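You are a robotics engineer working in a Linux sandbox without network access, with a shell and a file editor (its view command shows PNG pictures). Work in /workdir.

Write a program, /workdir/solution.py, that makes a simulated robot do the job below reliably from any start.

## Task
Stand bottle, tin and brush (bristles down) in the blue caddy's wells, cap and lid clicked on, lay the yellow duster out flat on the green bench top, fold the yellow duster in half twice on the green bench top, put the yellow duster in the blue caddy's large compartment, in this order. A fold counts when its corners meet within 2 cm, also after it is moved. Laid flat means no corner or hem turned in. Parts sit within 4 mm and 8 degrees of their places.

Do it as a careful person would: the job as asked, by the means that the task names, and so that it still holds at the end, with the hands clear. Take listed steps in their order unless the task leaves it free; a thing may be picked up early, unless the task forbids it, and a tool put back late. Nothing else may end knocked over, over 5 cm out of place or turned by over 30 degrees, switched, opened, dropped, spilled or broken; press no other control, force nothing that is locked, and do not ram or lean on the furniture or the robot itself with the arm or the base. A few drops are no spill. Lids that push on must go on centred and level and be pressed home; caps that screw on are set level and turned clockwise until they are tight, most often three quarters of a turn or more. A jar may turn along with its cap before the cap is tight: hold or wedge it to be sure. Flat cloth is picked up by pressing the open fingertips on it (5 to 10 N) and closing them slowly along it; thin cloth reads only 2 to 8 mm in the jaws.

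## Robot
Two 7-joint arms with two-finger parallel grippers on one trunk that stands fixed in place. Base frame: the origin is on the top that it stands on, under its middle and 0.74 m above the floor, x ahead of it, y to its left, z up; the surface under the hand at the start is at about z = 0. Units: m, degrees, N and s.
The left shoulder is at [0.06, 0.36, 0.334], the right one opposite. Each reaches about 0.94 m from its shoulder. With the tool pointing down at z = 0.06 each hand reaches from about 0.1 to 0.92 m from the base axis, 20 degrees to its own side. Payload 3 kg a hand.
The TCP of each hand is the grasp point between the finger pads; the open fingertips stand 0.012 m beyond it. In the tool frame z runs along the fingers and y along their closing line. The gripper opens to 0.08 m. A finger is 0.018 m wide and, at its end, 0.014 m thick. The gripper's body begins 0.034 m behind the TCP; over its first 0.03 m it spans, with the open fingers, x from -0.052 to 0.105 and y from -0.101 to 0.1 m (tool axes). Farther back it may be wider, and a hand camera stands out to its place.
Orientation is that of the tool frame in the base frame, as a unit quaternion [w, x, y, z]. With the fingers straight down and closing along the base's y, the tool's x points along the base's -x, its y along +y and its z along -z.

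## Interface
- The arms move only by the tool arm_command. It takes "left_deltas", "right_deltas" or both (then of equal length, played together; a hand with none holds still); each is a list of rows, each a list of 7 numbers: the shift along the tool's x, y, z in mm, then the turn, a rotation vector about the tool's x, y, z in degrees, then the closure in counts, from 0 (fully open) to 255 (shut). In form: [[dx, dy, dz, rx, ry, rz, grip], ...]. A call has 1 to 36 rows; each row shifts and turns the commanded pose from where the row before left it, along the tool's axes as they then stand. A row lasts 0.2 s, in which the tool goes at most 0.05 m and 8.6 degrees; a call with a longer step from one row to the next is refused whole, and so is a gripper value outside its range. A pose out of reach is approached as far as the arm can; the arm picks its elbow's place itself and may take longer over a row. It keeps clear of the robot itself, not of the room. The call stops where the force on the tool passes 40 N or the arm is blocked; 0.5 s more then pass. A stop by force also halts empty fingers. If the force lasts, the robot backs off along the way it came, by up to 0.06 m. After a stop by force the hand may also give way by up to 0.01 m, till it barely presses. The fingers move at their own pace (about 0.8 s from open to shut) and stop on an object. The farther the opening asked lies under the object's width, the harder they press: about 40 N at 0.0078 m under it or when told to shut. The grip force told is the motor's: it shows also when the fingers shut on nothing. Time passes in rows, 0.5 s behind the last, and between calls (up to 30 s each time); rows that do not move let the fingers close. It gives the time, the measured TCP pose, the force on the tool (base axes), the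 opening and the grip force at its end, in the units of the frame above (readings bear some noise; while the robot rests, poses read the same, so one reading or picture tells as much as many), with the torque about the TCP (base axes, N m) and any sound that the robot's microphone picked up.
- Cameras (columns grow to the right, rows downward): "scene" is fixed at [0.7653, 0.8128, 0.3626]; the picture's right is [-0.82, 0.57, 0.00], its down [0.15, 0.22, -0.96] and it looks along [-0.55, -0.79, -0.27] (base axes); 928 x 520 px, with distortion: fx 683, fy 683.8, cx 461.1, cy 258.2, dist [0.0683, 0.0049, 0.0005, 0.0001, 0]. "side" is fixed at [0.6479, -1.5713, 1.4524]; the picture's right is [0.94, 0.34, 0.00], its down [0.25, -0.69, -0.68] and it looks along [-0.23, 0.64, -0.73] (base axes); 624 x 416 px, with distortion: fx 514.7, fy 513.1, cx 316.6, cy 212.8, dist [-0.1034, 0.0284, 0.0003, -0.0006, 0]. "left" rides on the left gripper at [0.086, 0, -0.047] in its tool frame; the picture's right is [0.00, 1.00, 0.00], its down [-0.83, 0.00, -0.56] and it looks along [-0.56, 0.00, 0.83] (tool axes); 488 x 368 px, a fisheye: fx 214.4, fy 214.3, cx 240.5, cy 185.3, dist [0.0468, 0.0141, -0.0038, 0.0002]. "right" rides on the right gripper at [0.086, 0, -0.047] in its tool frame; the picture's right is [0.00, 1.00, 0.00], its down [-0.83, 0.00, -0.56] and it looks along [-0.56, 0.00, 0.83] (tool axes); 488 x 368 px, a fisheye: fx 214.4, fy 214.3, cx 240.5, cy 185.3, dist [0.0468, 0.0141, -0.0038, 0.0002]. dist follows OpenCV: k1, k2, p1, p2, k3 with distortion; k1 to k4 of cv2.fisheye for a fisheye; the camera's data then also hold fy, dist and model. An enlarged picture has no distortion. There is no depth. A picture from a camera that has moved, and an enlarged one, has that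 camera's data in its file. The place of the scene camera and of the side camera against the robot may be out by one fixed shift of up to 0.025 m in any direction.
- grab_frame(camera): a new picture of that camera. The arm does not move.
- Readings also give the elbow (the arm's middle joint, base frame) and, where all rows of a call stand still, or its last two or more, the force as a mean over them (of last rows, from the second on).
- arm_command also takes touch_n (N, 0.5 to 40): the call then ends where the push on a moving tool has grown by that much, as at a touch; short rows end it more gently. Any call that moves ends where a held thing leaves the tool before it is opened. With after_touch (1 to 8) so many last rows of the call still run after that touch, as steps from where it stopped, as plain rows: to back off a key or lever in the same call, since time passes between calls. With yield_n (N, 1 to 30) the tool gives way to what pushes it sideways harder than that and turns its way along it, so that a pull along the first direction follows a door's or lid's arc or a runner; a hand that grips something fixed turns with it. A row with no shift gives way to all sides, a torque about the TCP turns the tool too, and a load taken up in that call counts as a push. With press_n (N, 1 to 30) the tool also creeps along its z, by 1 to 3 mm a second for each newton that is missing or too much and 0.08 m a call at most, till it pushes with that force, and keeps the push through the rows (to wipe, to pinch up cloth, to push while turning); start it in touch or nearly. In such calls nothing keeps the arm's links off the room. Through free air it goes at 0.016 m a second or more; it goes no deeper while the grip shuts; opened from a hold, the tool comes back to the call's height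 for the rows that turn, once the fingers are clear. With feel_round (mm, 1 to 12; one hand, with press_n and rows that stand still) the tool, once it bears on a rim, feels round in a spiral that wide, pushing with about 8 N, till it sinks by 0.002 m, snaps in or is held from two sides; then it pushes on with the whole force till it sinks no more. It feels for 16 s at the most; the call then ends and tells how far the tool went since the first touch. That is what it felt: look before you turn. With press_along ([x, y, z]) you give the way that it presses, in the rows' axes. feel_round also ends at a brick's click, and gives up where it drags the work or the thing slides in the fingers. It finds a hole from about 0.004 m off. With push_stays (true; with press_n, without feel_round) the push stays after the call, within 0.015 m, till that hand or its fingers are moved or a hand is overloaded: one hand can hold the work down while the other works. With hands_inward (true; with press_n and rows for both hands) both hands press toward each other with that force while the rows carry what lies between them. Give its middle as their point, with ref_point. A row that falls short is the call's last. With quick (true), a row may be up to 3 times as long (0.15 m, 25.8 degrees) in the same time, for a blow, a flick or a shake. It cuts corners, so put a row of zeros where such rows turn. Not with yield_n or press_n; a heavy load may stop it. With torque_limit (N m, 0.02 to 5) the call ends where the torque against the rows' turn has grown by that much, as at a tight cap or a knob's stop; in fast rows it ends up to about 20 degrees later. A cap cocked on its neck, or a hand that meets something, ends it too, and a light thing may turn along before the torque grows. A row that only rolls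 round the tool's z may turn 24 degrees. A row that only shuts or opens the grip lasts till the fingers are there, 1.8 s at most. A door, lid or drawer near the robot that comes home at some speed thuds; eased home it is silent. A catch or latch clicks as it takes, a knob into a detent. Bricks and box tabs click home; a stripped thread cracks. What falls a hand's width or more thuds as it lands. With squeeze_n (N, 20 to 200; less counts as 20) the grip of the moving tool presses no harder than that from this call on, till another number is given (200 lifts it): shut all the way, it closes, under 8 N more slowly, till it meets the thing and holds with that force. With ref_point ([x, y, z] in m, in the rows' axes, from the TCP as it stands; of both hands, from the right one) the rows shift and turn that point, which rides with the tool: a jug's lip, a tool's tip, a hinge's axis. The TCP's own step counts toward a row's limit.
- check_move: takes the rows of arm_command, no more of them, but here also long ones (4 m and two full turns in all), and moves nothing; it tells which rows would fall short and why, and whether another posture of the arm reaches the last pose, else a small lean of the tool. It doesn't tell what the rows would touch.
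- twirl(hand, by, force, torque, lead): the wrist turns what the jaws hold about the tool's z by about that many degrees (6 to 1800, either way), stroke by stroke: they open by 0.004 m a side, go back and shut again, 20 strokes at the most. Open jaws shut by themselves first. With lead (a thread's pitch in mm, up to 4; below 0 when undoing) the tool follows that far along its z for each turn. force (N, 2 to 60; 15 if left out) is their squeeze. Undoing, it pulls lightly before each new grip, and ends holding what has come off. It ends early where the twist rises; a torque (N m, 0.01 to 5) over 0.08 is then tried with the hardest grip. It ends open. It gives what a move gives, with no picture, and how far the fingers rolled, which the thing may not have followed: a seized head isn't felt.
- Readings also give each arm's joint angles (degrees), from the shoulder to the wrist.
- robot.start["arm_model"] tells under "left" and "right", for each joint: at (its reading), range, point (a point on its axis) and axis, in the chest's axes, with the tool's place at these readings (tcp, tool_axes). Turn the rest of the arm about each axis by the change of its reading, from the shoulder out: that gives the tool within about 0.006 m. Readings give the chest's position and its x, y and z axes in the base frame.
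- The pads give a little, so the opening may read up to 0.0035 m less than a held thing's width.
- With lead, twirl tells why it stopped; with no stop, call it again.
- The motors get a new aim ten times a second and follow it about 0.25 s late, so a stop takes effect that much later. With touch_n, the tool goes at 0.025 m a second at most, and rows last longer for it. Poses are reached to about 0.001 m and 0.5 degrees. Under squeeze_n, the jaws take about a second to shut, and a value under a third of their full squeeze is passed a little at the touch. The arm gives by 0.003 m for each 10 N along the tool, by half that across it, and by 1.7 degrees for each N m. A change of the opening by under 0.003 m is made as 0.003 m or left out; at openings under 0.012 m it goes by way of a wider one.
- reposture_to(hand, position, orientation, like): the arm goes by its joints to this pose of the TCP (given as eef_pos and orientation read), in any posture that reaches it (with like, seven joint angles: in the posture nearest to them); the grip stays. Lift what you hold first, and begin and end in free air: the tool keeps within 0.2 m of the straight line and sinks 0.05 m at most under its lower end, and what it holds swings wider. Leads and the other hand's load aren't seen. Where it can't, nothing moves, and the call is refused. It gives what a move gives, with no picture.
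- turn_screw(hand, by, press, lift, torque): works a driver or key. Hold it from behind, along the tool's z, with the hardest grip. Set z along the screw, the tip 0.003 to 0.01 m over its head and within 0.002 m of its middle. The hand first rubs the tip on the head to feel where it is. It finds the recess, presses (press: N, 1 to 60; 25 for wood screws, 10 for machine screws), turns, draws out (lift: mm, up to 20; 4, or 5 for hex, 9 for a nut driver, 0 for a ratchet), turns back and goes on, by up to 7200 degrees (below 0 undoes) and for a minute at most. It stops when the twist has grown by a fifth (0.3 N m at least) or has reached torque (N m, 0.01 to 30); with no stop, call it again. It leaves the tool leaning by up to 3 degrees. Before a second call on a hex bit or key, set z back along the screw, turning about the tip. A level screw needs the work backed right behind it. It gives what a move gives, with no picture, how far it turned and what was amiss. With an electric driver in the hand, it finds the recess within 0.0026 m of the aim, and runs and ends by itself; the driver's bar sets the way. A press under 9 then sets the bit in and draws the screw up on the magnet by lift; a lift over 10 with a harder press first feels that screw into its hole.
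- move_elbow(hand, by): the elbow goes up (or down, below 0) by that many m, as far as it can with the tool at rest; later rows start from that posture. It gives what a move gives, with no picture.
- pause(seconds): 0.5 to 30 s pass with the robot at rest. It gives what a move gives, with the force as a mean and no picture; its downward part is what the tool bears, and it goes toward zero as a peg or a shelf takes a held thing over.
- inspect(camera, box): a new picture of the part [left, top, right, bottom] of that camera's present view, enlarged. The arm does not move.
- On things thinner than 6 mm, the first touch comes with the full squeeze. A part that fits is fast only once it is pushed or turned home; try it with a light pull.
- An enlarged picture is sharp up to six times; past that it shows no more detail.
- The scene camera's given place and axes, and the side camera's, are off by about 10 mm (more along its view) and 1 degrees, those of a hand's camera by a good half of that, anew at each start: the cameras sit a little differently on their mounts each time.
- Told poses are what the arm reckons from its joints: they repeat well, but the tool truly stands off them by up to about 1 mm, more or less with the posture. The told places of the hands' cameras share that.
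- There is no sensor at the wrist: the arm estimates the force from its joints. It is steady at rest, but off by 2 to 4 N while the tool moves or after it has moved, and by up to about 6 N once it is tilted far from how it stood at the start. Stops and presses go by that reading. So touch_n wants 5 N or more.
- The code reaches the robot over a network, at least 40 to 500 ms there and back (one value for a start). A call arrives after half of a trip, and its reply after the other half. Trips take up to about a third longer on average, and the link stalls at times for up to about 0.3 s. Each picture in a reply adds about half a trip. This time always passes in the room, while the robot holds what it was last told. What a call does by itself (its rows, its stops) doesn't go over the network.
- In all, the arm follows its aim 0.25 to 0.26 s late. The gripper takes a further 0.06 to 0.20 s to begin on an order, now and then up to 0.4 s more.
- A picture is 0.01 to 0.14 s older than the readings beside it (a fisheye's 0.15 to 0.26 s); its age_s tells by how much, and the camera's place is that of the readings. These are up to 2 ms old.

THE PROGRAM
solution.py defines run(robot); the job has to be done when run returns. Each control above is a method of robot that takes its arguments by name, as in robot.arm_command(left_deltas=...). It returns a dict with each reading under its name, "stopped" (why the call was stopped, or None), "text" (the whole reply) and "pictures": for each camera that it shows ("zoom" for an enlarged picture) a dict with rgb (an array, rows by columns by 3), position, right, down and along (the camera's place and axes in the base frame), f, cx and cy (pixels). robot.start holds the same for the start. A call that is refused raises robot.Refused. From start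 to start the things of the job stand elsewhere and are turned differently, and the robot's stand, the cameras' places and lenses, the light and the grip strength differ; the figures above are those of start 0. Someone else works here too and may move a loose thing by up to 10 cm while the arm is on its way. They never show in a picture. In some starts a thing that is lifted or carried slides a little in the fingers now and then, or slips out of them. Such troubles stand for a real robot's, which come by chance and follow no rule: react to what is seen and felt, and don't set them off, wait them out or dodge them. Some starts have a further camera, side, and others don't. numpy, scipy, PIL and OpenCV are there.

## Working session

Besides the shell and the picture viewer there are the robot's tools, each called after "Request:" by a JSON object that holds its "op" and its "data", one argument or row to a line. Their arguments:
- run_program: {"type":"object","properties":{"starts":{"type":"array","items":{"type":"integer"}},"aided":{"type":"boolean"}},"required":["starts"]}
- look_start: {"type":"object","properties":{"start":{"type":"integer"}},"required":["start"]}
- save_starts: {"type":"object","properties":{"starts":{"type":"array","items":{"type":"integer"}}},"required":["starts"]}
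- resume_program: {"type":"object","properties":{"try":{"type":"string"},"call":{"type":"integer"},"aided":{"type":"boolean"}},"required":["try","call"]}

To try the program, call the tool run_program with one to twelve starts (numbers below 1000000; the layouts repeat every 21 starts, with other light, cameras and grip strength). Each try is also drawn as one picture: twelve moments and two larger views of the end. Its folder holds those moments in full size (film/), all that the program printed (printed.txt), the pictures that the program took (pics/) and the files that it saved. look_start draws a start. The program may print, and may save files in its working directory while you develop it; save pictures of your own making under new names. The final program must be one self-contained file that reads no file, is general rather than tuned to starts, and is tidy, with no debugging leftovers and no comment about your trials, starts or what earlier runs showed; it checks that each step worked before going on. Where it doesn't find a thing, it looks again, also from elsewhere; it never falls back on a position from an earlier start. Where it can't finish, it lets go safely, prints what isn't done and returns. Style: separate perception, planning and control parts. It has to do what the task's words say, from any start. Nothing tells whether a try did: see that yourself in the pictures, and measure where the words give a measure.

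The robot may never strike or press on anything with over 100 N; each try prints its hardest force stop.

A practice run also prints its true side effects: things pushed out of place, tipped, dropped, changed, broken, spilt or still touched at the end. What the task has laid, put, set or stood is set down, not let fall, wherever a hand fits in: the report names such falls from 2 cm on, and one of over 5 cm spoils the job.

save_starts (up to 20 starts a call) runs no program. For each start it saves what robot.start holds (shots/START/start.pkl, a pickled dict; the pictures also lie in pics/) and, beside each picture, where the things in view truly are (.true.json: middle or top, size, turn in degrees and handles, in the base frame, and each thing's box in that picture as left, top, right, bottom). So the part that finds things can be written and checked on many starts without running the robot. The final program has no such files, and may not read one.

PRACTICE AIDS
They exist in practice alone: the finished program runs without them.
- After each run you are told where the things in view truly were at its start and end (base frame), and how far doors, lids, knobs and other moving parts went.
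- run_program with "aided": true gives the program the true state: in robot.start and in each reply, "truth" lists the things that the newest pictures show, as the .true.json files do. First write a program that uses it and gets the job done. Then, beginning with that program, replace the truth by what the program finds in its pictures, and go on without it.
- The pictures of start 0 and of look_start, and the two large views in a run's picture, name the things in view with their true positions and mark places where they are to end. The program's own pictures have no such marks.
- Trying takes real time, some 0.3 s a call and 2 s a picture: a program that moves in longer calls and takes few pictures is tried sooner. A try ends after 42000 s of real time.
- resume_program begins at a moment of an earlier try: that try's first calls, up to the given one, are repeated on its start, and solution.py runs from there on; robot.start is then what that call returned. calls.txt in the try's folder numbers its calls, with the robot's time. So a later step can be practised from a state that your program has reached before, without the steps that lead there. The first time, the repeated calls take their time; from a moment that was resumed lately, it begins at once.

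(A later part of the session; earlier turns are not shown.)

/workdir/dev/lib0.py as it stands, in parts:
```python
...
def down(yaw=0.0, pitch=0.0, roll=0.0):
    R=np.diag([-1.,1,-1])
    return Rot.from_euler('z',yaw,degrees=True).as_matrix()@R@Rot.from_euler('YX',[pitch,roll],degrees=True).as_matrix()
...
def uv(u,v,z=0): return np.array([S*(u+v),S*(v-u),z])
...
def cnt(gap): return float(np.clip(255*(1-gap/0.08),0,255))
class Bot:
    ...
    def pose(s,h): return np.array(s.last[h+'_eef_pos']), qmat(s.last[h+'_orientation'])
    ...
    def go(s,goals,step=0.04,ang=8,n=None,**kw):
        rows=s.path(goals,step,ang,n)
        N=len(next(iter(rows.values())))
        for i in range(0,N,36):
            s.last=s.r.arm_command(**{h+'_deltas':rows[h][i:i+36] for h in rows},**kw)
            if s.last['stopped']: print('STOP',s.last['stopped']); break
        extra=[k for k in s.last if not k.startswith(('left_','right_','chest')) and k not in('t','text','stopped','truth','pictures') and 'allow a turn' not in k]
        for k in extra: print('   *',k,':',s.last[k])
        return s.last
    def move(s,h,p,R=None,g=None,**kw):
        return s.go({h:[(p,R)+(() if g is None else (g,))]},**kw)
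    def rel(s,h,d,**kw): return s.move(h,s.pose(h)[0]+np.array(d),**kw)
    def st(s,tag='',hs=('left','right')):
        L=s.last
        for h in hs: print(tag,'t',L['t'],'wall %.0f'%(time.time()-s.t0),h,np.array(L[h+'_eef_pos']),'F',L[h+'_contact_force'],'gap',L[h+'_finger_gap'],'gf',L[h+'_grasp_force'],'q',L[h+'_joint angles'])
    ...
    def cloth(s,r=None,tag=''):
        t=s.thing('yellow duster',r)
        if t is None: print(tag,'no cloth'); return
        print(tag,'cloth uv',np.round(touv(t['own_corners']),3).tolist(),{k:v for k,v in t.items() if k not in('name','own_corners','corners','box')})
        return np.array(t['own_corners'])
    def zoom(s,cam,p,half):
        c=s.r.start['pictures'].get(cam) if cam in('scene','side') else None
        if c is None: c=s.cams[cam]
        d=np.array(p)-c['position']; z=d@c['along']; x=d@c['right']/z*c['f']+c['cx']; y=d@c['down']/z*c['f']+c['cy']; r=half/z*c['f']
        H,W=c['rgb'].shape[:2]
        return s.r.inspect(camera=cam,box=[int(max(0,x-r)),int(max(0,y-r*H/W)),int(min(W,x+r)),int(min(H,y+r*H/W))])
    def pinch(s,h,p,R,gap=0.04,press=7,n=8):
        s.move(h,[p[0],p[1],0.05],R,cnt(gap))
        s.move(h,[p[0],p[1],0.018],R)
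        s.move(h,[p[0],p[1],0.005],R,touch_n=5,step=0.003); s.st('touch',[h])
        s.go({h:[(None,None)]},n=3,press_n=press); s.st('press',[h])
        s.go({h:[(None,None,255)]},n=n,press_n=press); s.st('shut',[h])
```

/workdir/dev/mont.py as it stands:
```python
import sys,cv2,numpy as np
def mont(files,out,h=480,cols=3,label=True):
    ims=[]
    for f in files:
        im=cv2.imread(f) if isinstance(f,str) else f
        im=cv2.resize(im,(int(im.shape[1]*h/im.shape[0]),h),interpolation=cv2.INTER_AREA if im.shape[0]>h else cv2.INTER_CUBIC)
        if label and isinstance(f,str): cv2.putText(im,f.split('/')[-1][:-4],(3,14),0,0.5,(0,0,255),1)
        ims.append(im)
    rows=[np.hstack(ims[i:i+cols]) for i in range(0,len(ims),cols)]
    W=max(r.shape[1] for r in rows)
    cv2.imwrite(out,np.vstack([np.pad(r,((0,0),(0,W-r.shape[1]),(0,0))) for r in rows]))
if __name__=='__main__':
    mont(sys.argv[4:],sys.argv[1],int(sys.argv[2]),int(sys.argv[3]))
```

Request:
{"op": "run_program", "data": {
  "starts": [0,1,2,3],
  "aided": true
}}

```text
start 0: the program ran to its end; ended at 21 s after 11 calls; force stops 0; side effects: care cloth is still touched; picture: runs/005_start0/film.png
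truly, at the start (base frame, m): spray bottle middle [0.041, 0.16, 0.051], turned 134.0 degrees; polish tin middle [0.127, 0.194, 0.025], turned 134.0 degrees; grille brush middle [0.231, 0.296, 0.025], turned 134.0 degrees; teal cap middle [0.098, 0.116, 0.02], turned 134.0 degrees; red lid middle [0.184, 0.25, 0.014], turned 134.0 degrees; yellow duster middle [0.354, -0.015, 0.019], its own corners [[0.332, -0.123, 0.001], [0.287, -0.022, 0.001], [0.302, -0.011, 0.013], [0.46, -0.025, 0.001]], 25% lying open; green bench top top [0.248, -0.177, 0.0], turned 135.0 degrees; blue caddy's large compartment top [0.636, -0.24, 0.004], turned 135.0 degrees; blue caddy middle [0.608, -0.269, 0.013], turned 135.0 degrees
truly, at the end (base frame, m): spray bottle middle [0.041, 0.16, 0.051], turned 134.0 degrees; polish tin middle [0.127, 0.194, 0.025], turned 134.0 degrees; grille brush middle [0.231, 0.296, 0.025], turned 134.0 degrees; teal cap middle [0.098, 0.116, 0.02], turned 134.0 degrees; red lid middle [0.184, 0.25, 0.014], turned 134.0 degrees; yellow duster middle [0.369, -0.013, 0.369], its own corners [[0.404, -0.022, 0.316], [0.32, -0.028, 0.213], [0.36, -0.024, 0.246], [0.436, -0.045, 0.433]], 16% lying open; green bench top top [0.248, -0.177, 0.0], turned 135.0 degrees; blue caddy's large compartment top [0.636, -0.24, 0.004], turned 135.0 degrees
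 cloth uv [[0.322, 0.148, 0.001], [0.218, 0.187, 0.001], [0.221, 0.206, 0.013], [0.343, 0.308, 0.001]] {'centre': [0.354, -0.015, 0.019], 'top_z': 0.068, 'lies_open': 0.25}
shut t 15.4 wall 103 right [ 0.3851 -0.0051  0.0395] F [-0.8, 0.6, -1.1] gap 0.0025 gf 10.6 q [12.0, 28.5, 29.7, 137.0, -39.2, 22.2, 75.7]
lift t 16.9 wall 119 right [ 0.3849 -0.0053  0.0794] F [-0.2, 2.4, -1.9] gap 0.0025 gf 10.3 q [5.4, 22.8, 37.7, 139.1, -32.9, 26.2, 71.0]
 cloth uv [[0.326, 0.152, 0.021], [0.219, 0.187, 0.001], [0.218, 0.209, 0.027], [0.334, 0.3, 0.031]] {'centre': [0.359, -0.016, 0.032], 'top_z': 0.101, 'lies_open': 0.23}
lift t 20.1 wall 151 right [ 0.3857 -0.0052  0.4796] F [-2.2, 1.9, -2.0] gap 0.0025 gf 10.4 q [-4.6, -21.2, 43.6, 112.4, 14.3, 83.3, 35.3]
 cloth uv [[0.303, 0.271, 0.316], [0.247, 0.21, 0.212], [0.274, 0.231, 0.247], [0.337, 0.273, 0.431]] {'centre': [0.37, -0.014, 0.369], 'top_z': 0.5, 'lies_open': 0.16}
end t 20.1 wall 157 right [ 0.3857 -0.0052  0.4796] F [-2.2, 1.9, -2.0] gap 0.0025 gf 10.4 q [-4.6, -21.2, 43.6, 112.4, 14.3, 83.3, 35.3]

start 1: the program ran to its end; ended at 17 s after 10 calls; force stops 0; side effects: none; picture: runs/005_start1/film.png
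truly, at the start (base frame, m): spray bottle middle [0.016, 0.139, 0.051], turned 134.0 degrees; polish tin middle [0.102, 0.173, 0.025], turned 134.0 degrees; grille brush middle [0.207, 0.274, 0.025], turned 134.0 degrees; teal cap middle [0.073, 0.095, 0.02], turned 134.0 degrees; red lid middle [0.16, 0.228, 0.014], turned 134.0 degrees; yellow duster middle [0.354, -0.015, 0.019], its own corners [[0.332, -0.123, 0.001], [0.287, -0.022, 0.001], [0.302, -0.011, 0.013], [0.46, -0.025, 0.001]], 25% lying open; green bench top top [0.247, -0.177, 0.0], turned 135.0 degrees; blue caddy's large compartment top [0.636, -0.24, 0.004], turned 135.0 degrees; blue caddy middle [0.608, -0.269, 0.013], turned 135.0 degrees
truly, at the end (base frame, m): spray bottle middle [0.016, 0.139, 0.051], turned 134.0 degrees; polish tin middle [0.102, 0.173, 0.025], turned 134.0 degrees; grille brush middle [0.207, 0.274, 0.025], turned 134.0 degrees; teal cap middle [0.073, 0.095, 0.02], turned 134.0 degrees; red lid middle [0.16, 0.228, 0.014], turned 134.0 degrees; yellow duster middle [0.355, -0.015, 0.019], its own corners [[0.332, -0.123, 0.001], [0.287, -0.022, 0.001], [0.302, -0.011, 0.014], [0.461, -0.026, 0.002]], 25% lying open; green bench top top [0.247, -0.177, 0.0], turned 135.0 degrees; blue caddy's large compartment top [0.636, -0.24, 0.004], turned 135.0 degrees
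 cloth uv [[0.322, 0.148, 0.001], [0.218, 0.187, 0.001], [0.221, 0.206, 0.013], [0.343, 0.308, 0.001]] {'centre': [0.354, -0.015, 0.019], 'top_z': 0.068, 'lies_open': 0.25}
STOP stopped in row 4 (right hand): the force on the tool changed by as much as was asked; the commanded pose now lies on the row's line, as far along as the tool got
   * stopped in row 4 (right hand) : the force on the tool changed by as much as was asked; the commanded pose now lies on the row's line, as far along as the tool got
touch t 4.5 wall 29 right [ 0.4383 -0.0144  0.0142] F [2.4, -0.7, 2.1] gap 0.0199 gf 0.3 q [34.7, 30.9, 6.2, 131.8, -10.6, 18.0, 75.0]
press t 5.6 wall 39 right [ 0.4386 -0.0139  0.0139] F [0.7, -2.7, 7.2] gap 0.0199 gf 0.1 q [34.7, 31.0, 6.2, 131.8, -10.5, 17.6, 75.3]
shut t 12.6 wall 104 right [ 0.4383 -0.0139  0.0139] F [0.0, 0.0, 7.9] gap 0.0 gf 24.8 q [34.9, 31.0, 6.0, 132.0, -10.5, 17.4, 75.5]
lift t 14.0 wall 115 right [ 0.4374 -0.0145  0.051 ] F [0.5, 1.0, -2.9] gap 0.0 gf 24.5 q [33.7, 25.1, 7.5, 133.8, -9.0, 21.5, 74.3]
 cloth uv [[0.322, 0.148, 0.001], [0.218, 0.187, 0.001], [0.221, 0.206, 0.014], [0.344, 0.308, 0.002]] {'centre': [0.355, -0.015, 0.019], 'top_z': 0.068, 'lies_open': 0.25}
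lift t 16.8 wall 126 right [ 0.4382 -0.0158  0.4512] F [1.2, -0.5, 0.3] gap 0.0 gf 24.9 q [29.6, -9.5, 11.7, 111.5, 1.9, 77.7, 66.1]
 cloth uv [[0.322, 0.148, 0.001], [0.218, 0.187, 0.001], [0.221, 0.206, 0.014], [0.344, 0.308, 0.002]] {'centre': [0.355, -0.015, 0.019], 'top_z': 0.068, 'lies_open': 0.25}
end t 16.8 wall 128 right [ 0.4382 -0.0158  0.4512] F [1.2, -0.5, 0.3] gap 0.0 gf 24.9 q [29.6, -9.5, 11.7, 111.5, 1.9, 77.7, 66.1]

start 2: the program ran to its end; ended at 13 s after 10 calls; force stops 0; side effects: care cloth is still touched; picture: runs/005_start2/film.png
truly, at the start (base frame, m): spray bottle middle [0.033, 0.173, 0.051], turned 128.0 degrees; polish tin middle [0.122, 0.198, 0.025], turned 128.0 degrees; grille brush middle [0.236, 0.289, 0.025], turned 128.0 degrees; teal cap middle [0.085, 0.124, 0.02], turned 128.0 degrees; red lid middle [0.184, 0.248, 0.014], turned 128.0 degrees; yellow duster middle [0.354, -0.015, 0.019], its own corners [[0.332, -0.123, 0.001], [0.287, -0.022, 0.001], [0.302, -0.011, 0.013], [0.46, -0.025, 0.001]], 25% lying open; green bench top top [0.248, -0.177, 0.0], turned 135.0 degrees; blue caddy's large compartment top [0.636, -0.24, 0.004], turned 135.0 degrees; blue caddy middle [0.608, -0.269, 0.013], turned 135.0 degrees
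truly, at the end (base frame, m): spray bottle middle [0.033, 0.173, 0.051], turned 128.0 degrees; polish tin middle [0.122, 0.198, 0.025], turned 128.0 degrees; grille brush middle [0.236, 0.289, 0.025], turned 128.0 degrees; teal cap middle [0.085, 0.124, 0.02], turned 128.0 degrees; red lid middle [0.184, 0.248, 0.014], turned 128.0 degrees; yellow duster middle [0.407, 0.009, 0.29], its own corners [[0.435, 0.016, 0.22], [0.347, 0.043, 0.117], [0.469, -0.02, 0.208], [0.442, -0.033, 0.412]], 17% lying open; green bench top top [0.248, -0.177, 0.0], turned 135.0 degrees; blue caddy's large compartment top [0.636, -0.24, 0.004], turned 135.0 degrees
 cloth uv [[0.322, 0.148, 0.001], [0.218, 0.187, 0.001], [0.221, 0.206, 0.013], [0.343, 0.308, 0.001]] {'centre': [0.354, -0.015, 0.019], 'top_z': 0.068, 'lies_open': 0.25}
STOP stopped in row 4 (right hand): the force on the tool changed by as much as was asked; the commanded pose now lies on the row's line, as far along as the tool got
   * stopped in row 4 (right hand) : the force on the tool changed by as much as was asked; the commanded pose now lies on the row's line, as far along as the tool got
touch t 4.8 wall 31 right [ 0.4284 -0.0098  0.014 ] F [-0.6, -0.3, 1.1] gap 0.0349 gf 0.1 q [36.7, 30.5, 5.5, 132.8, -8.4, 17.0, 74.7]
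press t 5.9 wall 42 right [ 0.4285 -0.0097  0.0138] F [-2.1, -1.4, 7.0] gap 0.0349 gf 0.1 q [36.7, 30.6, 5.4, 132.8, -8.4, 16.9, 74.7]
shut t 8.3 wall 69 right [ 0.4293 -0.0089  0.014 ] F [-2.4, 1.2, 8.8] gap 0.0022 gf 31.5 q [36.9, 30.6, 5.3, 132.7, -8.6, 16.8, 74.7]
lift t 9.7 wall 86 right [ 0.4284 -0.0109  0.0499] F [-1.4, -1.3, -1.5] gap 0.0022 gf 32.6 q [35.7, 24.8, 6.7, 134.7, -7.2, 20.7, 73.5]
 cloth uv [[0.322, 0.148, 0.001], [0.218, 0.187, 0.001], [0.221, 0.205, 0.013], [0.34, 0.303, 0.017]] {'centre': [0.355, -0.016, 0.021], 'top_z': 0.066, 'lies_open': 0.22}
lift t 12.5 wall 113 right [ 0.4281 -0.0094  0.4501] F [-0.3, -1.1, -1.5] gap 0.0022 gf 31.6 q [32.0, -9.9, 10.6, 112.2, 2.0, 77.6, 67.1]
 cloth uv [[0.297, 0.318, 0.22], [0.216, 0.276, 0.117], [0.347, 0.316, 0.208], [0.337, 0.29, 0.412]] {'centre': [0.407, 0.008, 0.29], 'top_z': 0.45, 'lies_open': 0.17}
end t 12.5 wall 117 right [ 0.4281 -0.0094  0.4501] F [-0.3, -1.1, -1.5] gap 0.0022 gf 31.6 q [32.0, -9.9, 10.6, 112.2, 2.0, 77.6, 67.1]

start 3: the program ran to its end; ended at 15 s after 10 calls; force stops 0; side effects: none; picture: runs/005_start3/film.png
truly, at the start (base frame, m): spray bottle middle [0.015, 0.152, 0.051], turned 131.0 degrees; polish tin middle [0.102, 0.181, 0.025], turned 131.0 degrees; grille brush middle [0.212, 0.277, 0.025], turned 131.0 degrees; teal cap middle [0.069, 0.105, 0.02], turned 131.0 degrees; red lid middle [0.162, 0.234, 0.014], turned 131.0 degrees; yellow duster middle [0.354, -0.015, 0.019], its own corners [[0.332, -0.123, 0.001], [0.287, -0.022, 0.001], [0.302, -0.011, 0.013], [0.46, -0.025, 0.001]], 25% lying open; green bench top top [0.248, -0.177, 0.0], turned 135.0 degrees; blue caddy's large compartment top [0.636, -0.24, 0.004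], turned 135.0 degrees; blue caddy middle [0.608, -0.269, 0.013], turned 135.0 degrees
truly, at the end (base frame, m): spray bottle middle [0.015, 0.152, 0.051], turned 131.0 degrees; polish tin middle [0.102, 0.181, 0.025], turned 131.0 degrees; grille brush middle [0.212, 0.277, 0.025], turned 131.0 degrees; teal cap middle [0.069, 0.105, 0.02], turned 131.0 degrees; red lid middle [0.162, 0.234, 0.014], turned 131.0 degrees; yellow duster middle [0.358, -0.014, 0.017], its own corners [[0.332, -0.124, 0.001], [0.287, -0.022, 0.001], [0.299, -0.01, 0.016], [0.465, -0.023, 0.002]], 27% lying open; green bench top top [0.248, -0.177, 0.0], turned 135.0 degrees; blue caddy's large compartment top [0.636, -0.24, 0.004], turned 135.0 degrees
 cloth uv [[0.322, 0.148, 0.001], [0.218, 0.187, 0.001], [0.221, 0.206, 0.013], [0.343, 0.308, 0.001]] {'centre': [0.354, -0.015, 0.019], 'top_z': 0.068, 'lies_open': 0.25}
STOP stopped in row 3 (right hand): the force on the tool changed by as much as was asked; the commanded pose now lies on the row's line, as far along as the tool got
   * stopped in row 3 (right hand) : the force on the tool changed by as much as was asked; the commanded pose now lies on the row's line, as far along as the tool got
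touch t 5.3 wall 35 right [ 0.4381 -0.0142  0.0149] F [-0.1, -0.4, 2.1] gap 0.0201 gf 0.1 q [26.6, 31.7, 12.8, 131.4, -21.2, 18.9, -7.3]
press t 6.6 wall 49 right [ 0.438  -0.0143  0.0145] F [0.3, -0.7, 5.7] gap 0.0198 gf 0.0 q [26.6, 31.7, 12.9, 131.4, -21.2, 18.8, -7.4]
shut t 9.4 wall 76 right [ 0.4386 -0.0139  0.0145] F [-1.4, -0.6, 10.1] gap 0.0 gf 17.7 q [26.3, 31.8, 13.0, 131.6, -21.1, 18.1, -7.5]
lift t 11.3 wall 93 right [ 0.4374 -0.0145  0.0509] F [-0.7, -0.8, -0.8] gap 0.0 gf 17.5 q [23.8, 26.1, 16.2, 133.6, -18.4, 21.9, -9.5]
 cloth uv [[0.322, 0.147, 0.001], [0.218, 0.187, 0.001], [0.218, 0.204, 0.016], [0.345, 0.313, 0.002]] {'centre': [0.358, -0.014, 0.017], 'top_z': 0.059, 'lies_open': 0.27}
lift t 14.6 wall 104 right [ 0.4374 -0.013   0.451 ] F [-0.3, -0.9, -1.4] gap 0.0 gf 17.2 q [16.7, -10.2, 23.8, 111.6, 4.5, 77.4, -25.8]
 cloth uv [[0.322, 0.147, 0.001], [0.218, 0.187, 0.001], [0.218, 0.204, 0.016], [0.345, 0.313, 0.002]] {'centre': [0.358, -0.014, 0.017], 'top_z': 0.059, 'lies_open': 0.27}
end t 14.6 wall 107 right [ 0.4374 -0.013   0.451 ] F [-0.3, -0.9, -1.4] gap 0.0 gf 17.2 q [16.7, -10.2, 23.8, 111.6, 4.5, 77.4, -25.8]
```

```bash
cd /workdir; ls runs; for d in runs/00[5-8]*; do echo $d; cut -c1-200 $d/printed.txt | grep -v '\*' ; ls $d/pics/*.png | grep -v 000_; done
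```

```text
003_start0
004_start0
005_start0
005_start1
005_start2
005_start3
runs/005_start0
 cloth uv [[0.322, 0.148, 0.001], [0.218, 0.187, 0.001], [0.221, 0.206, 0.013], [0.343, 0.308, 0.001]] {'centre': [0.354, -0.015, 0.019], 'top_z': 0.068, 'lies_open': 0.25}
shut t 15.4 wall 103 right [ 0.3851 -0.0051  0.0395] F [-0.8, 0.6, -1.1] gap 0.0025 gf 10.6 q [12.0, 28.5, 29.7, 137.0, -39.2, 22.2, 75.7]
lift t 16.9 wall 119 right [ 0.3849 -0.0053  0.0794] F [-0.2, 2.4, -1.9] gap 0.0025 gf 10.3 q [5.4, 22.8, 37.7, 139.1, -32.9, 26.2, 71.0]
 cloth uv [[0.326, 0.152, 0.021], [0.219, 0.187, 0.001], [0.218, 0.209, 0.027], [0.334, 0.3, 0.031]] {'centre': [0.359, -0.016, 0.032], 'top_z': 0.101, 'lies_open': 0.23}
lift t 20.1 wall 151 right [ 0.3857 -0.0052  0.4796] F [-2.2, 1.9, -2.0] gap 0.0025 gf 10.4 q [-4.6, -21.2, 43.6, 112.4, 14.3, 83.3, 35.3]
 cloth uv [[0.303, 0.271, 0.316], [0.247, 0.21, 0.212], [0.274, 0.231, 0.247], [0.337, 0.273, 0.431]] {'centre': [0.37, -0.014, 0.369], 'top_z': 0.5, 'lies_open': 0.16}
end t 20.1 wall 157 right [ 0.3857 -0.0052  0.4796] F [-2.2, 1.9, -2.0] gap 0.0025 gf 10.4 q [-4.6, -21.2, 43.6, 112.4, 14.3, 83.3, 35.3]
runs/005_start0/pics/003_right.png
runs/005_start0/pics/004_zoom.png
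runs/005_start0/pics/011_right.png
runs/005_start0/pics/013_zoom.png
runs/005_start1
 cloth uv [[0.322, 0.148, 0.001], [0.218, 0.187, 0.001], [0.221, 0.206, 0.013], [0.343, 0.308, 0.001]] {'centre': [0.354, -0.015, 0.019], 'top_z': 0.068, 'lies_open': 0.25}
STOP stopped in row 4 (right hand): the force on the tool changed by as much as was asked; the commanded pose now lies on the row's line, as far along as the tool got
touch t 4.5 wall 29 right [ 0.4383 -0.0144  0.0142] F [2.4, -0.7, 2.1] gap 0.0199 gf 0.3 q [34.7, 30.9, 6.2, 131.8, -10.6, 18.0, 75.0]
press t 5.6 wall 39 right [ 0.4386 -0.0139  0.0139] F [0.7, -2.7, 7.2] gap 0.0199 gf 0.1 q [34.7, 31.0, 6.2, 131.8, -10.5, 17.6, 75.3]
shut t 12.6 wall 104 right [ 0.4383 -0.0139  0.0139] F [0.0, 0.0, 7.9] gap 0.0 gf 24.8 q [34.9, 31.0, 6.0, 132.0, -10.5, 17.4, 75.5]
lift t 14.0 wall 115 right [ 0.4374 -0.0145  0.051 ] F [0.5, 1.0, -2.9] gap 0.0 gf 24.5 q [33.7, 25.1, 7.5, 133.8, -9.0, 21.5, 74.3]
 cloth uv [[0.322, 0.148, 0.001], [0.218, 0.187, 0.001], [0.221, 0.206, 0.014], [0.344, 0.308, 0.002]] {'centre': [0.355, -0.015, 0.019], 'top_z': 0.068, 'lies_open': 0.25}
lift t 16.8 wall 126 right [ 0.4382 -0.0158  0.4512] F [1.2, -0.5, 0.3] gap 0.0 gf 24.9 q [29.6, -9.5, 11.7, 111.5, 1.9, 77.7, 66.1]
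 cloth uv [[0.322, 0.148, 0.001], [0.218, 0.187, 0.001], [0.221, 0.206, 0.014], [0.344, 0.308, 0.002]] {'centre': [0.355, -0.015, 0.019], 'top_z': 0.068, 'lies_open': 0.25}
end t 16.8 wall 128 right [ 0.4382 -0.0158  0.4512] F [1.2, -0.5, 0.3] gap 0.0 gf 24.9 q [29.6, -9.5, 11.7, 111.5, 1.9, 77.7, 66.1]
runs/005_start1/pics/008_right.png
runs/005_start1/pics/010_right.png
runs/005_start1/pics/012_zoom.png
runs/005_start2
 cloth uv [[0.322, 0.148, 0.001], [0.218, 0.187, 0.001], [0.221, 0.206, 0.013], [0.343, 0.308, 0.001]] {'centre': [0.354, -0.015, 0.019], 'top_z': 0.068, 'lies_open': 0.25}
STOP stopped in row 4 (right hand): the force on the tool changed by as much as was asked; the commanded pose now lies on the row's line, as far along as the tool got
touch t 4.8 wall 31 right [ 0.4284 -0.0098  0.014 ] F [-0.6, -0.3, 1.1] gap 0.0349 gf 0.1 q [36.7, 30.5, 5.5, 132.8, -8.4, 17.0, 74.7]
press t 5.9 wall 42 right [ 0.4285 -0.0097  0.0138] F [-2.1, -1.4, 7.0] gap 0.0349 gf 0.1 q [36.7, 30.6, 5.4, 132.8, -8.4, 16.9, 74.7]
shut t 8.3 wall 69 right [ 0.4293 -0.0089  0.014 ] F [-2.4, 1.2, 8.8] gap 0.0022 gf 31.5 q [36.9, 30.6, 5.3, 132.7, -8.6, 16.8, 74.7]
lift t 9.7 wall 86 right [ 0.4284 -0.0109  0.0499] F [-1.4, -1.3, -1.5] gap 0.0022 gf 32.6 q [35.7, 24.8, 6.7, 134.7, -7.2, 20.7, 73.5]
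 cloth uv [[0.322, 0.148, 0.001], [0.218, 0.187, 0.001], [0.221, 0.205, 0.013], [0.34, 0.303, 0.017]] {'centre': [0.355, -0.016, 0.021], 'top_z': 0.066, 'lies_open': 0.22}
lift t 12.5 wall 113 right [ 0.4281 -0.0094  0.4501] F [-0.3, -1.1, -1.5] gap 0.0022 gf 31.6 q [32.0, -9.9, 10.6, 112.2, 2.0, 77.6, 67.1]
 cloth uv [[0.297, 0.318, 0.22], [0.216, 0.276, 0.117], [0.347, 0.316, 0.208], [0.337, 0.29, 0.412]] {'centre': [0.407, 0.008, 0.29], 'top_z': 0.45, 'lies_open': 0.17}
end t 12.5 wall 117 right [ 0.4281 -0.0094  0.4501] F [-0.3, -1.1, -1.5] gap 0.0022 gf 31.6 q [32.0, -9.9, 10.6, 112.2, 2.0, 77.6, 67.1]
runs/005_start2/pics/007_right.png
runs/005_start2/pics/009_right.png
runs/005_start2/pics/012_zoom.png
runs/005_start3
 cloth uv [[0.322, 0.148, 0.001], [0.218, 0.187, 0.001], [0.221, 0.206, 0.013], [0.343, 0.308, 0.001]] {'centre': [0.354, -0.015, 0.019], 'top_z': 0.068, 'lies_open': 0.25}
STOP stopped in row 3 (right hand): the force on the tool changed by as much as was asked; the commanded pose now lies on the row's line, as far along as the tool got
touch t 5.3 wall 35 right [ 0.4381 -0.0142  0.0149] F [-0.1, -0.4, 2.1] gap 0.0201 gf 0.1 q [26.6, 31.7, 12.8, 131.4, -21.2, 18.9, -7.3]
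press t 6.6 wall 49 right [ 0.438  -0.0143  0.0145] F [0.3, -0.7, 5.7] gap 0.0198 gf 0.0 q [26.6, 31.7, 12.9, 131.4, -21.2, 18.8, -7.4]
shut t 9.4 wall 76 right [ 0.4386 -0.0139  0.0145] F [-1.4, -0.6, 10.1] gap 0.0 gf 17.7 q [26.3, 31.8, 13.0, 131.6, -21.1, 18.1, -7.5]
lift t 11.3 wall 93 right [ 0.4374 -0.0145  0.0509] F [-0.7, -0.8, -0.8] gap 0.0 gf 17.5 q [23.8, 26.1, 16.2, 133.6, -18.4, 21.9, -9.5]
 cloth uv [[0.322, 0.147, 0.001], [0.218, 0.187, 0.001], [0.218, 0.204, 0.016], [0.345, 0.313, 0.002]] {'centre': [0.358, -0.014, 0.017], 'top_z': 0.059, 'lies_open': 0.27}
lift t 14.6 wall 104 right [ 0.4374 -0.013   0.451 ] F [-0.3, -0.9, -1.4] gap 0.0 gf 17.2 q [16.7, -10.2, 23.8, 111.6, 4.5, 77.4, -25.8]
 cloth uv [[0.322, 0.147, 0.001], [0.218, 0.187, 0.001], [0.218, 0.204, 0.016], [0.345, 0.313, 0.002]] {'centre': [0.358, -0.014, 0.017], 'top_z': 0.059, 'lies_open': 0.27}
end t 14.6 wall 107 right [ 0.4374 -0.013   0.451 ] F [-0.3, -0.9, -1.4] gap 0.0 gf 17.2 q [16.7, -10.2, 23.8, 111.6, 4.5, 77.4, -25.8]
runs/005_start3/pics/007_right.png
runs/005_start3/pics/010_right.png
runs/005_start3/pics/012_zoom.png
```

```bash
cd /workdir; python3 dev/mont.py my/a.jpg 400 3 runs/005_start0/pics/{004_zoom,013_zoom}.png runs/005_start1/pics/008_right.png runs/005_start2/pics/{007_right,009_right,012_zoom}.png
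```

```text
(no output)
```

View /workdir/my/a.jpg

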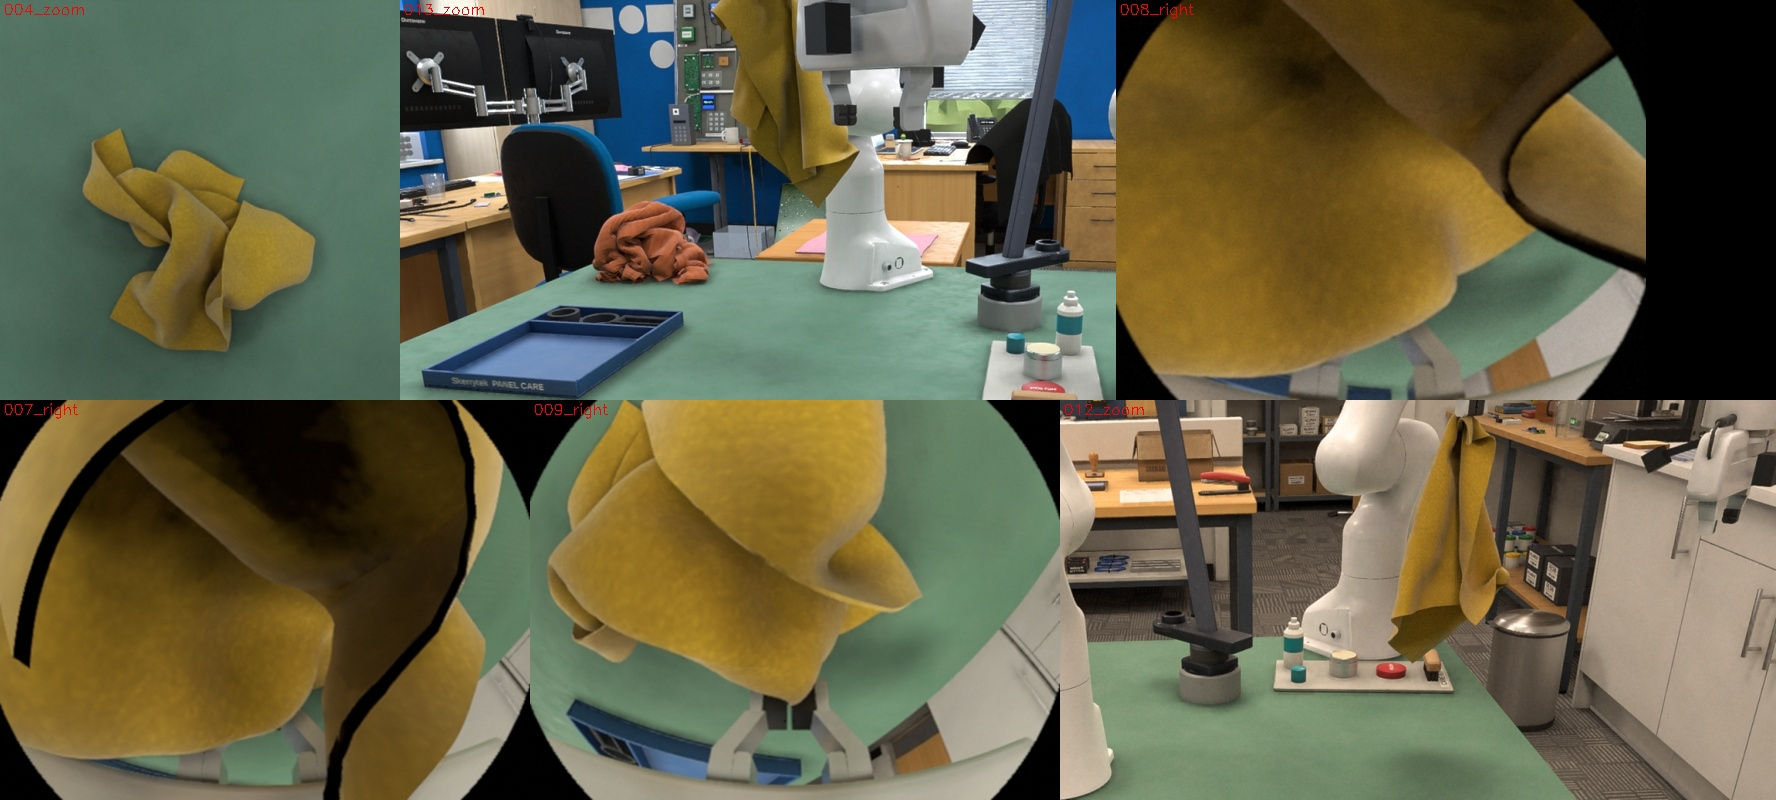

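```bash
cd /workdir; cat >> dev/lib0.py <<'EOF'
_log=open('log.txt','w')
def print(*a):
    _log.write(' '.join(str(x) for x in a)+'\n'); _log.flush()
def topview(b,h,u,v,yaw,z=0.30,zoom=True,half=0.25):
    R=down(yaw,22); cam=np.array([0.086,0,-0.047])
    b.move(h,uv(u,v,z+0.07)-R@cam,R,0); b.last=b.r.pause(seconds=0.5)
    r=b.r.grab_frame(camera=h); b.cams={h:r['pictures'][h]}
    return b.cloth(r)
EOF
sed -i "s/if s.last\['stopped'\]: print('STOP',s.last\['stopped'\]); break/if s.last['stopped']: print('STOP',s.last['stopped'][:90]); break/; s/and 'allow a turn' not in k\]/and 'allow a turn' not in k and 'stopped' not in k]/" dev/lib0.py
cat dev/lib0.py > solution.py; cat >> solution.py <<'EOF'

def run(robot):
    b=Bot(robot)
    b.move('right',uv(0.29,0.40,0.39),step=0.03); b.last=robot.pause(seconds=1)
    b.cloth(b.zoom('scene',b.pose('right')[0]-[0,0,0.2],0.45)) if 'scene' in robot.start['pictures'] else b.cloth(robot.grab_frame(camera='scene'))
    b.go({'right':[(uv(0.29,0.30,0.27),None),(uv(0.29,0.15,0.12),None),(uv(0.29,0.05,0.03),None)]},step=0.03)
    b.cloth(robot.grab_frame(camera='scene'))
    b.go({'right':[(None,None,cnt(0.04))]})
    b.rel('right',[0,0,0.08])
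    topview(b,'right',0.29,0.22,0)
    b.st('end',['right'])
EOF
cat runs/005_start2/calls.txt
```

```text
1 2.6 s arm_command
2 3.4 s arm_command
3 4.8 s arm_command
4 5.9 s arm_command
5 8.3 s arm_command
6 8.3 s grab_frame
7 9.7 s arm_command
8 9.8 s grab_frame
9 12.5 s arm_command
10 12.5 s inspect
```

Request:
{"op": "resume_program", "data": {
  "try": "005_start2",
  "call": 10,
  "aided": true
}}

```text
start 2: the program ran to its end; ended at 26 s after 10 calls; force stops 0; side effects: none; picture: runs/006_start2/film.png
truly, at the start (base frame, m): spray bottle middle [0.033, 0.173, 0.051], turned 128.0 degrees; polish tin middle [0.122, 0.198, 0.025], turned 128.0 degrees; grille brush middle [0.236, 0.289, 0.025], turned 128.0 degrees; teal cap middle [0.085, 0.124, 0.02], turned 128.0 degrees; red lid middle [0.184, 0.248, 0.014], turned 128.0 degrees; yellow duster middle [0.354, -0.015, 0.019], its own corners [[0.332, -0.123, 0.001], [0.287, -0.022, 0.001], [0.302, -0.011, 0.013], [0.46, -0.025, 0.001]], 25% lying open; green bench top top [0.248, -0.177, 0.0], turned 135.0 degrees; blue caddy's large compartment top [0.636, -0.24, 0.004], turned 135.0 degrees; blue caddy middle [0.608, -0.269, 0.013], turned 135.0 degrees
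truly, at the end (base frame, m): spray bottle middle [0.033, 0.173, 0.051], turned 128.0 degrees; polish tin middle [0.122, 0.198, 0.025], turned 128.0 degrees; grille brush middle [0.236, 0.289, 0.025], turned 128.0 degrees; teal cap middle [0.085, 0.124, 0.02], turned 128.0 degrees; red lid middle [0.184, 0.248, 0.014], turned 128.0 degrees; yellow duster middle [0.319, -0.061, 0.013], its own corners [[0.363, -0.048, 0.001], [0.394, 0.061, 0.011], [0.378, -0.107, 0.001], [0.25, -0.188, 0.001]], 32% lying open; green bench top top [0.248, -0.177, 0.0], turned 135.0 degrees; blue caddy's large compartment top [0.636, -0.24, 0.004], turned 135.0 degrees; panel kit board middle [0.405, -0.238, -0.186], turned 135.0 degrees; controller kit board middle [0.202, -0.442, -0.186], turned 135.0 degrees; blue caddy middle [0.608, -0.269, 0.013], turned 135.0 degrees; care kit board middle [0.145, 0.217, 0.004], turned 128.0 degrees
```

```bash
cd /workdir; d=runs/006_start2; cat $d/log.txt; ls $d/pics/*.png; python3 dev/mont.py my/a.jpg 400 3 $(ls $d/pics/*.png | grep -v 000_)
```

```text
 cloth uv [[0.284, 0.412, 0.158], [0.204, 0.376, 0.055], [0.334, 0.399, 0.146], [0.317, 0.394, 0.352]] {'centre': [0.466, 0.089, 0.229], 'top_z': 0.39, 'lies_open': 0.15}
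 cloth uv [[0.291, 0.223, 0.001], [0.235, 0.32, 0.013], [0.344, 0.192, 0.001], [0.304, 0.071, 0.015]] {'centre': [0.319, -0.064, 0.014], 'top_z': 0.037, 'lies_open': 0.31}
   * right hand out of reach, approached as far as the arm can : row 1 (row 1: joint 4 at its end (1 is at the shoulder); short by 0.018 m and 0.0 degrees)
   * right hand out of reach, approached as far as the arm can : row 1 (row 1: joint 4 at its end (1 is at the shoulder); short by 0.036 m and 4.0 degrees)
 cloth uv [[0.291, 0.223, 0.001], [0.235, 0.322, 0.011], [0.343, 0.192, 0.001], [0.31, 0.044, 0.001]] {'centre': [0.319, -0.061, 0.013], 'top_z': 0.038, 'lies_open': 0.32}
end t 25.4 wall 159 right [ 0.2405 -0.1692  0.0522] F [-1.1, -0.4, -1.9] gap 0.045 gf 0.1 q [11.7, 5.4, 18.7, 173.8, -53.4, 1.9, 108.7]
runs/006_start2/pics/013_zoom.png
runs/006_start2/pics/016_scene.png
runs/006_start2/pics/018_scene.png
runs/006_start2/pics/024_right.png
```

View /workdir/my/a.jpg

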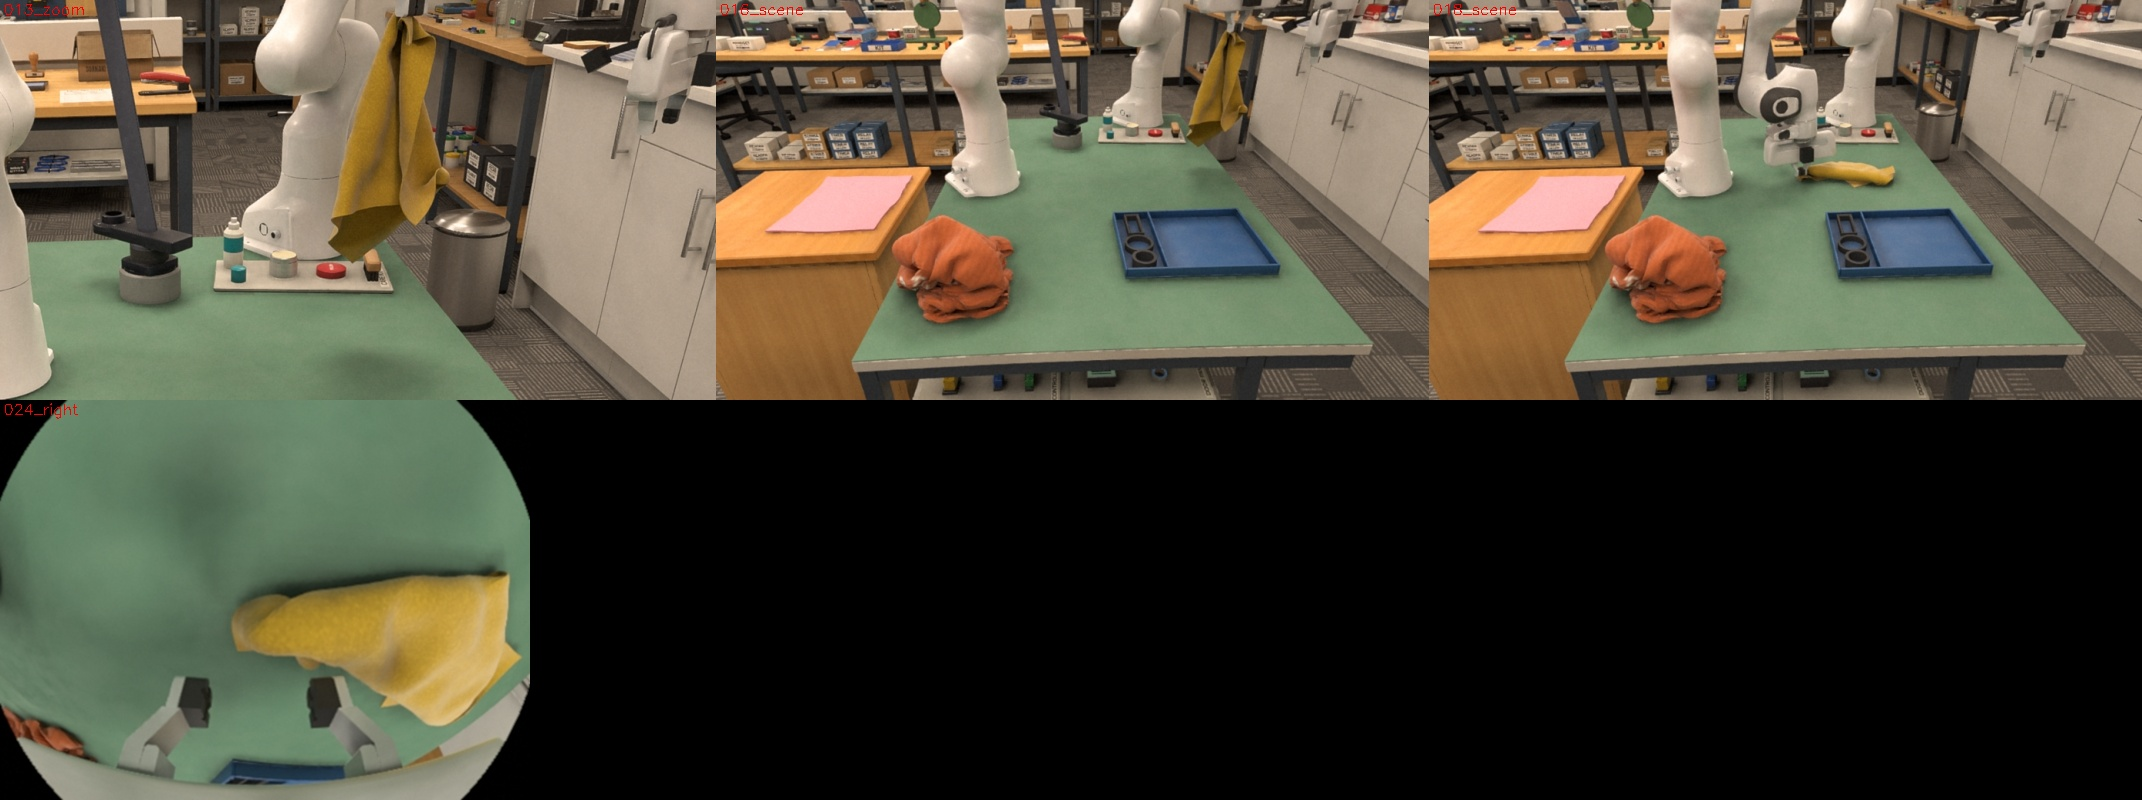

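```bash
cd /workdir; cat dev/lib0.py > solution.py; cat >> solution.py <<'EOF'

def run(robot):
    b=Bot(robot)
    k=int(os.getcwd().split('start')[-1])
    C=b.cloth()
    b.go({'left':[([0.45,0.25,0.2],down(-25 if k==1 else -115))],'right':[([0.33,-0.12,0.15],down(80))]})
    b.pinch('right',C[0]+[0.0,0.02,0],down(90),gap=0.06,n=8)
    robot.grab_frame(camera='right')
    b.move('right',uv(0.36,0.10,0.07),down(90)); b.st('r',['right'])
    C=b.cloth(robot.grab_frame(camera='right'))
    d=np.array([-0.9,0.43,0])
    if k==1: b.pinch('left',C[3]+d*0.035,down(-25),gap=0.04,n=6)
    else: b.pinch('left',C[3]+d*0.02,down(-115),gap=0.06,n=8)
    robot.grab_frame(camera='left')
    yl=20 if k==1 else -70
    b.go({'left':[(uv(0.3,0.32,0.2),None),(uv(0.19,0.12,0.33),down(yl))],'right':[(uv(0.38,0.13,0.2),None),(uv(0.39,0.12,0.33),down(70))]})
    b.st('up')
    b.cloth(b.zoom('scene',uv(0.29,0.12,0.2),0.4))
    b.st('end')
EOF
```

```text
(no output)
```

Request:
{"op": "run_program", "data": {
  "starts": [1,7],
  "aided": true
}}

```text
start 1: the program ran to its end; ended at 24 s after 17 calls; force stops 0; side effects: care cloth is still touched; picture: runs/007_start1/film.png
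truly, at the start (base frame, m): spray bottle middle [0.016, 0.139, 0.051], turned 134.0 degrees; polish tin middle [0.102, 0.173, 0.025], turned 134.0 degrees; grille brush middle [0.207, 0.274, 0.025], turned 134.0 degrees; teal cap middle [0.073, 0.095, 0.02], turned 134.0 degrees; red lid middle [0.16, 0.228, 0.014], turned 134.0 degrees; yellow duster middle [0.354, -0.015, 0.019], its own corners [[0.332, -0.123, 0.001], [0.287, -0.022, 0.001], [0.302, -0.011, 0.013], [0.46, -0.025, 0.001]], 25% lying open; green bench top top [0.247, -0.177, 0.0], turned 135.0 degrees; blue caddy's large compartment top [0.636, -0.24, 0.004], turned 135.0 degrees; blue caddy middle [0.608, -0.269, 0.013], turned 135.0 degrees
truly, at the end (base frame, m): spray bottle middle [0.016, 0.139, 0.051], turned 134.0 degrees; polish tin middle [0.102, 0.173, 0.025], turned 134.0 degrees; grille brush middle [0.207, 0.274, 0.025], turned 134.0 degrees; teal cap middle [0.073, 0.095, 0.02], turned 134.0 degrees; red lid middle [0.16, 0.228, 0.014], turned 134.0 degrees; yellow duster middle [0.189, -0.062, 0.167], its own corners [[0.201, -0.043, 0.092], [0.135, -0.107, 0.001], [0.217, -0.011, 0.082], [0.229, -0.028, 0.287]], 16% lying open; green bench top top [0.247, -0.177, 0.0], turned 135.0 degrees; blue caddy's large compartment top [0.636, -0.24, 0.004], turned 135.0 degrees; blue caddy middle [0.608, -0.269, 0.013], turned 135.0 degrees; care kit board middle [0.124, 0.194, 0.004], turned 134.0 degrees

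start 7: the program ran to its end; ended at 33 s after 17 calls; force stops 0; side effects: care cloth is still touched; picture: runs/007_start7/film.png
truly, at the start (base frame, m): spray bottle middle [0.016, 0.148, 0.051], turned 136.0 degrees; polish tin middle [0.1, 0.184, 0.025], turned 136.0 degrees; grille brush middle [0.203, 0.288, 0.025], turned 136.0 degrees; teal cap middle [0.074, 0.106, 0.02], turned 136.0 degrees; red lid middle [0.156, 0.241, 0.014], turned 136.0 degrees; yellow duster middle [0.354, -0.015, 0.019], its own corners [[0.332, -0.123, 0.001], [0.287, -0.022, 0.001], [0.302, -0.011, 0.013], [0.46, -0.025, 0.001]], 25% lying open; green bench top top [0.247, -0.177, 0.0], turned 135.0 degrees; blue caddy's large compartment top [0.636, -0.24, 0.004], turned 135.0 degrees; blue caddy middle [0.608, -0.269, 0.013], turned 135.0 degrees
truly, at the end (base frame, m): spray bottle middle [0.016, 0.148, 0.051], turned 136.0 degrees; polish tin middle [0.1, 0.184, 0.025], turned 136.0 degrees; grille brush middle [0.203, 0.288, 0.025], turned 136.0 degrees; teal cap middle [0.074, 0.106, 0.02], turned 136.0 degrees; red lid middle [0.156, 0.241, 0.014], turned 136.0 degrees; yellow duster middle [0.216, -0.053, 0.165], its own corners [[0.302, -0.073, 0.111], [0.162, -0.047, 0.001], [0.164, -0.055, 0.105], [0.218, -0.044, 0.316]], 15% lying open; green bench top top [0.247, -0.177, 0.0], turned 135.0 degrees; blue caddy's large compartment top [0.636, -0.24, 0.004], turned 135.0 degrees; blue caddy middle [0.608, -0.269, 0.013], turned 135.0 degrees; care kit board middle [0.121, 0.206, 0.004], turned 136.0 degrees
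```

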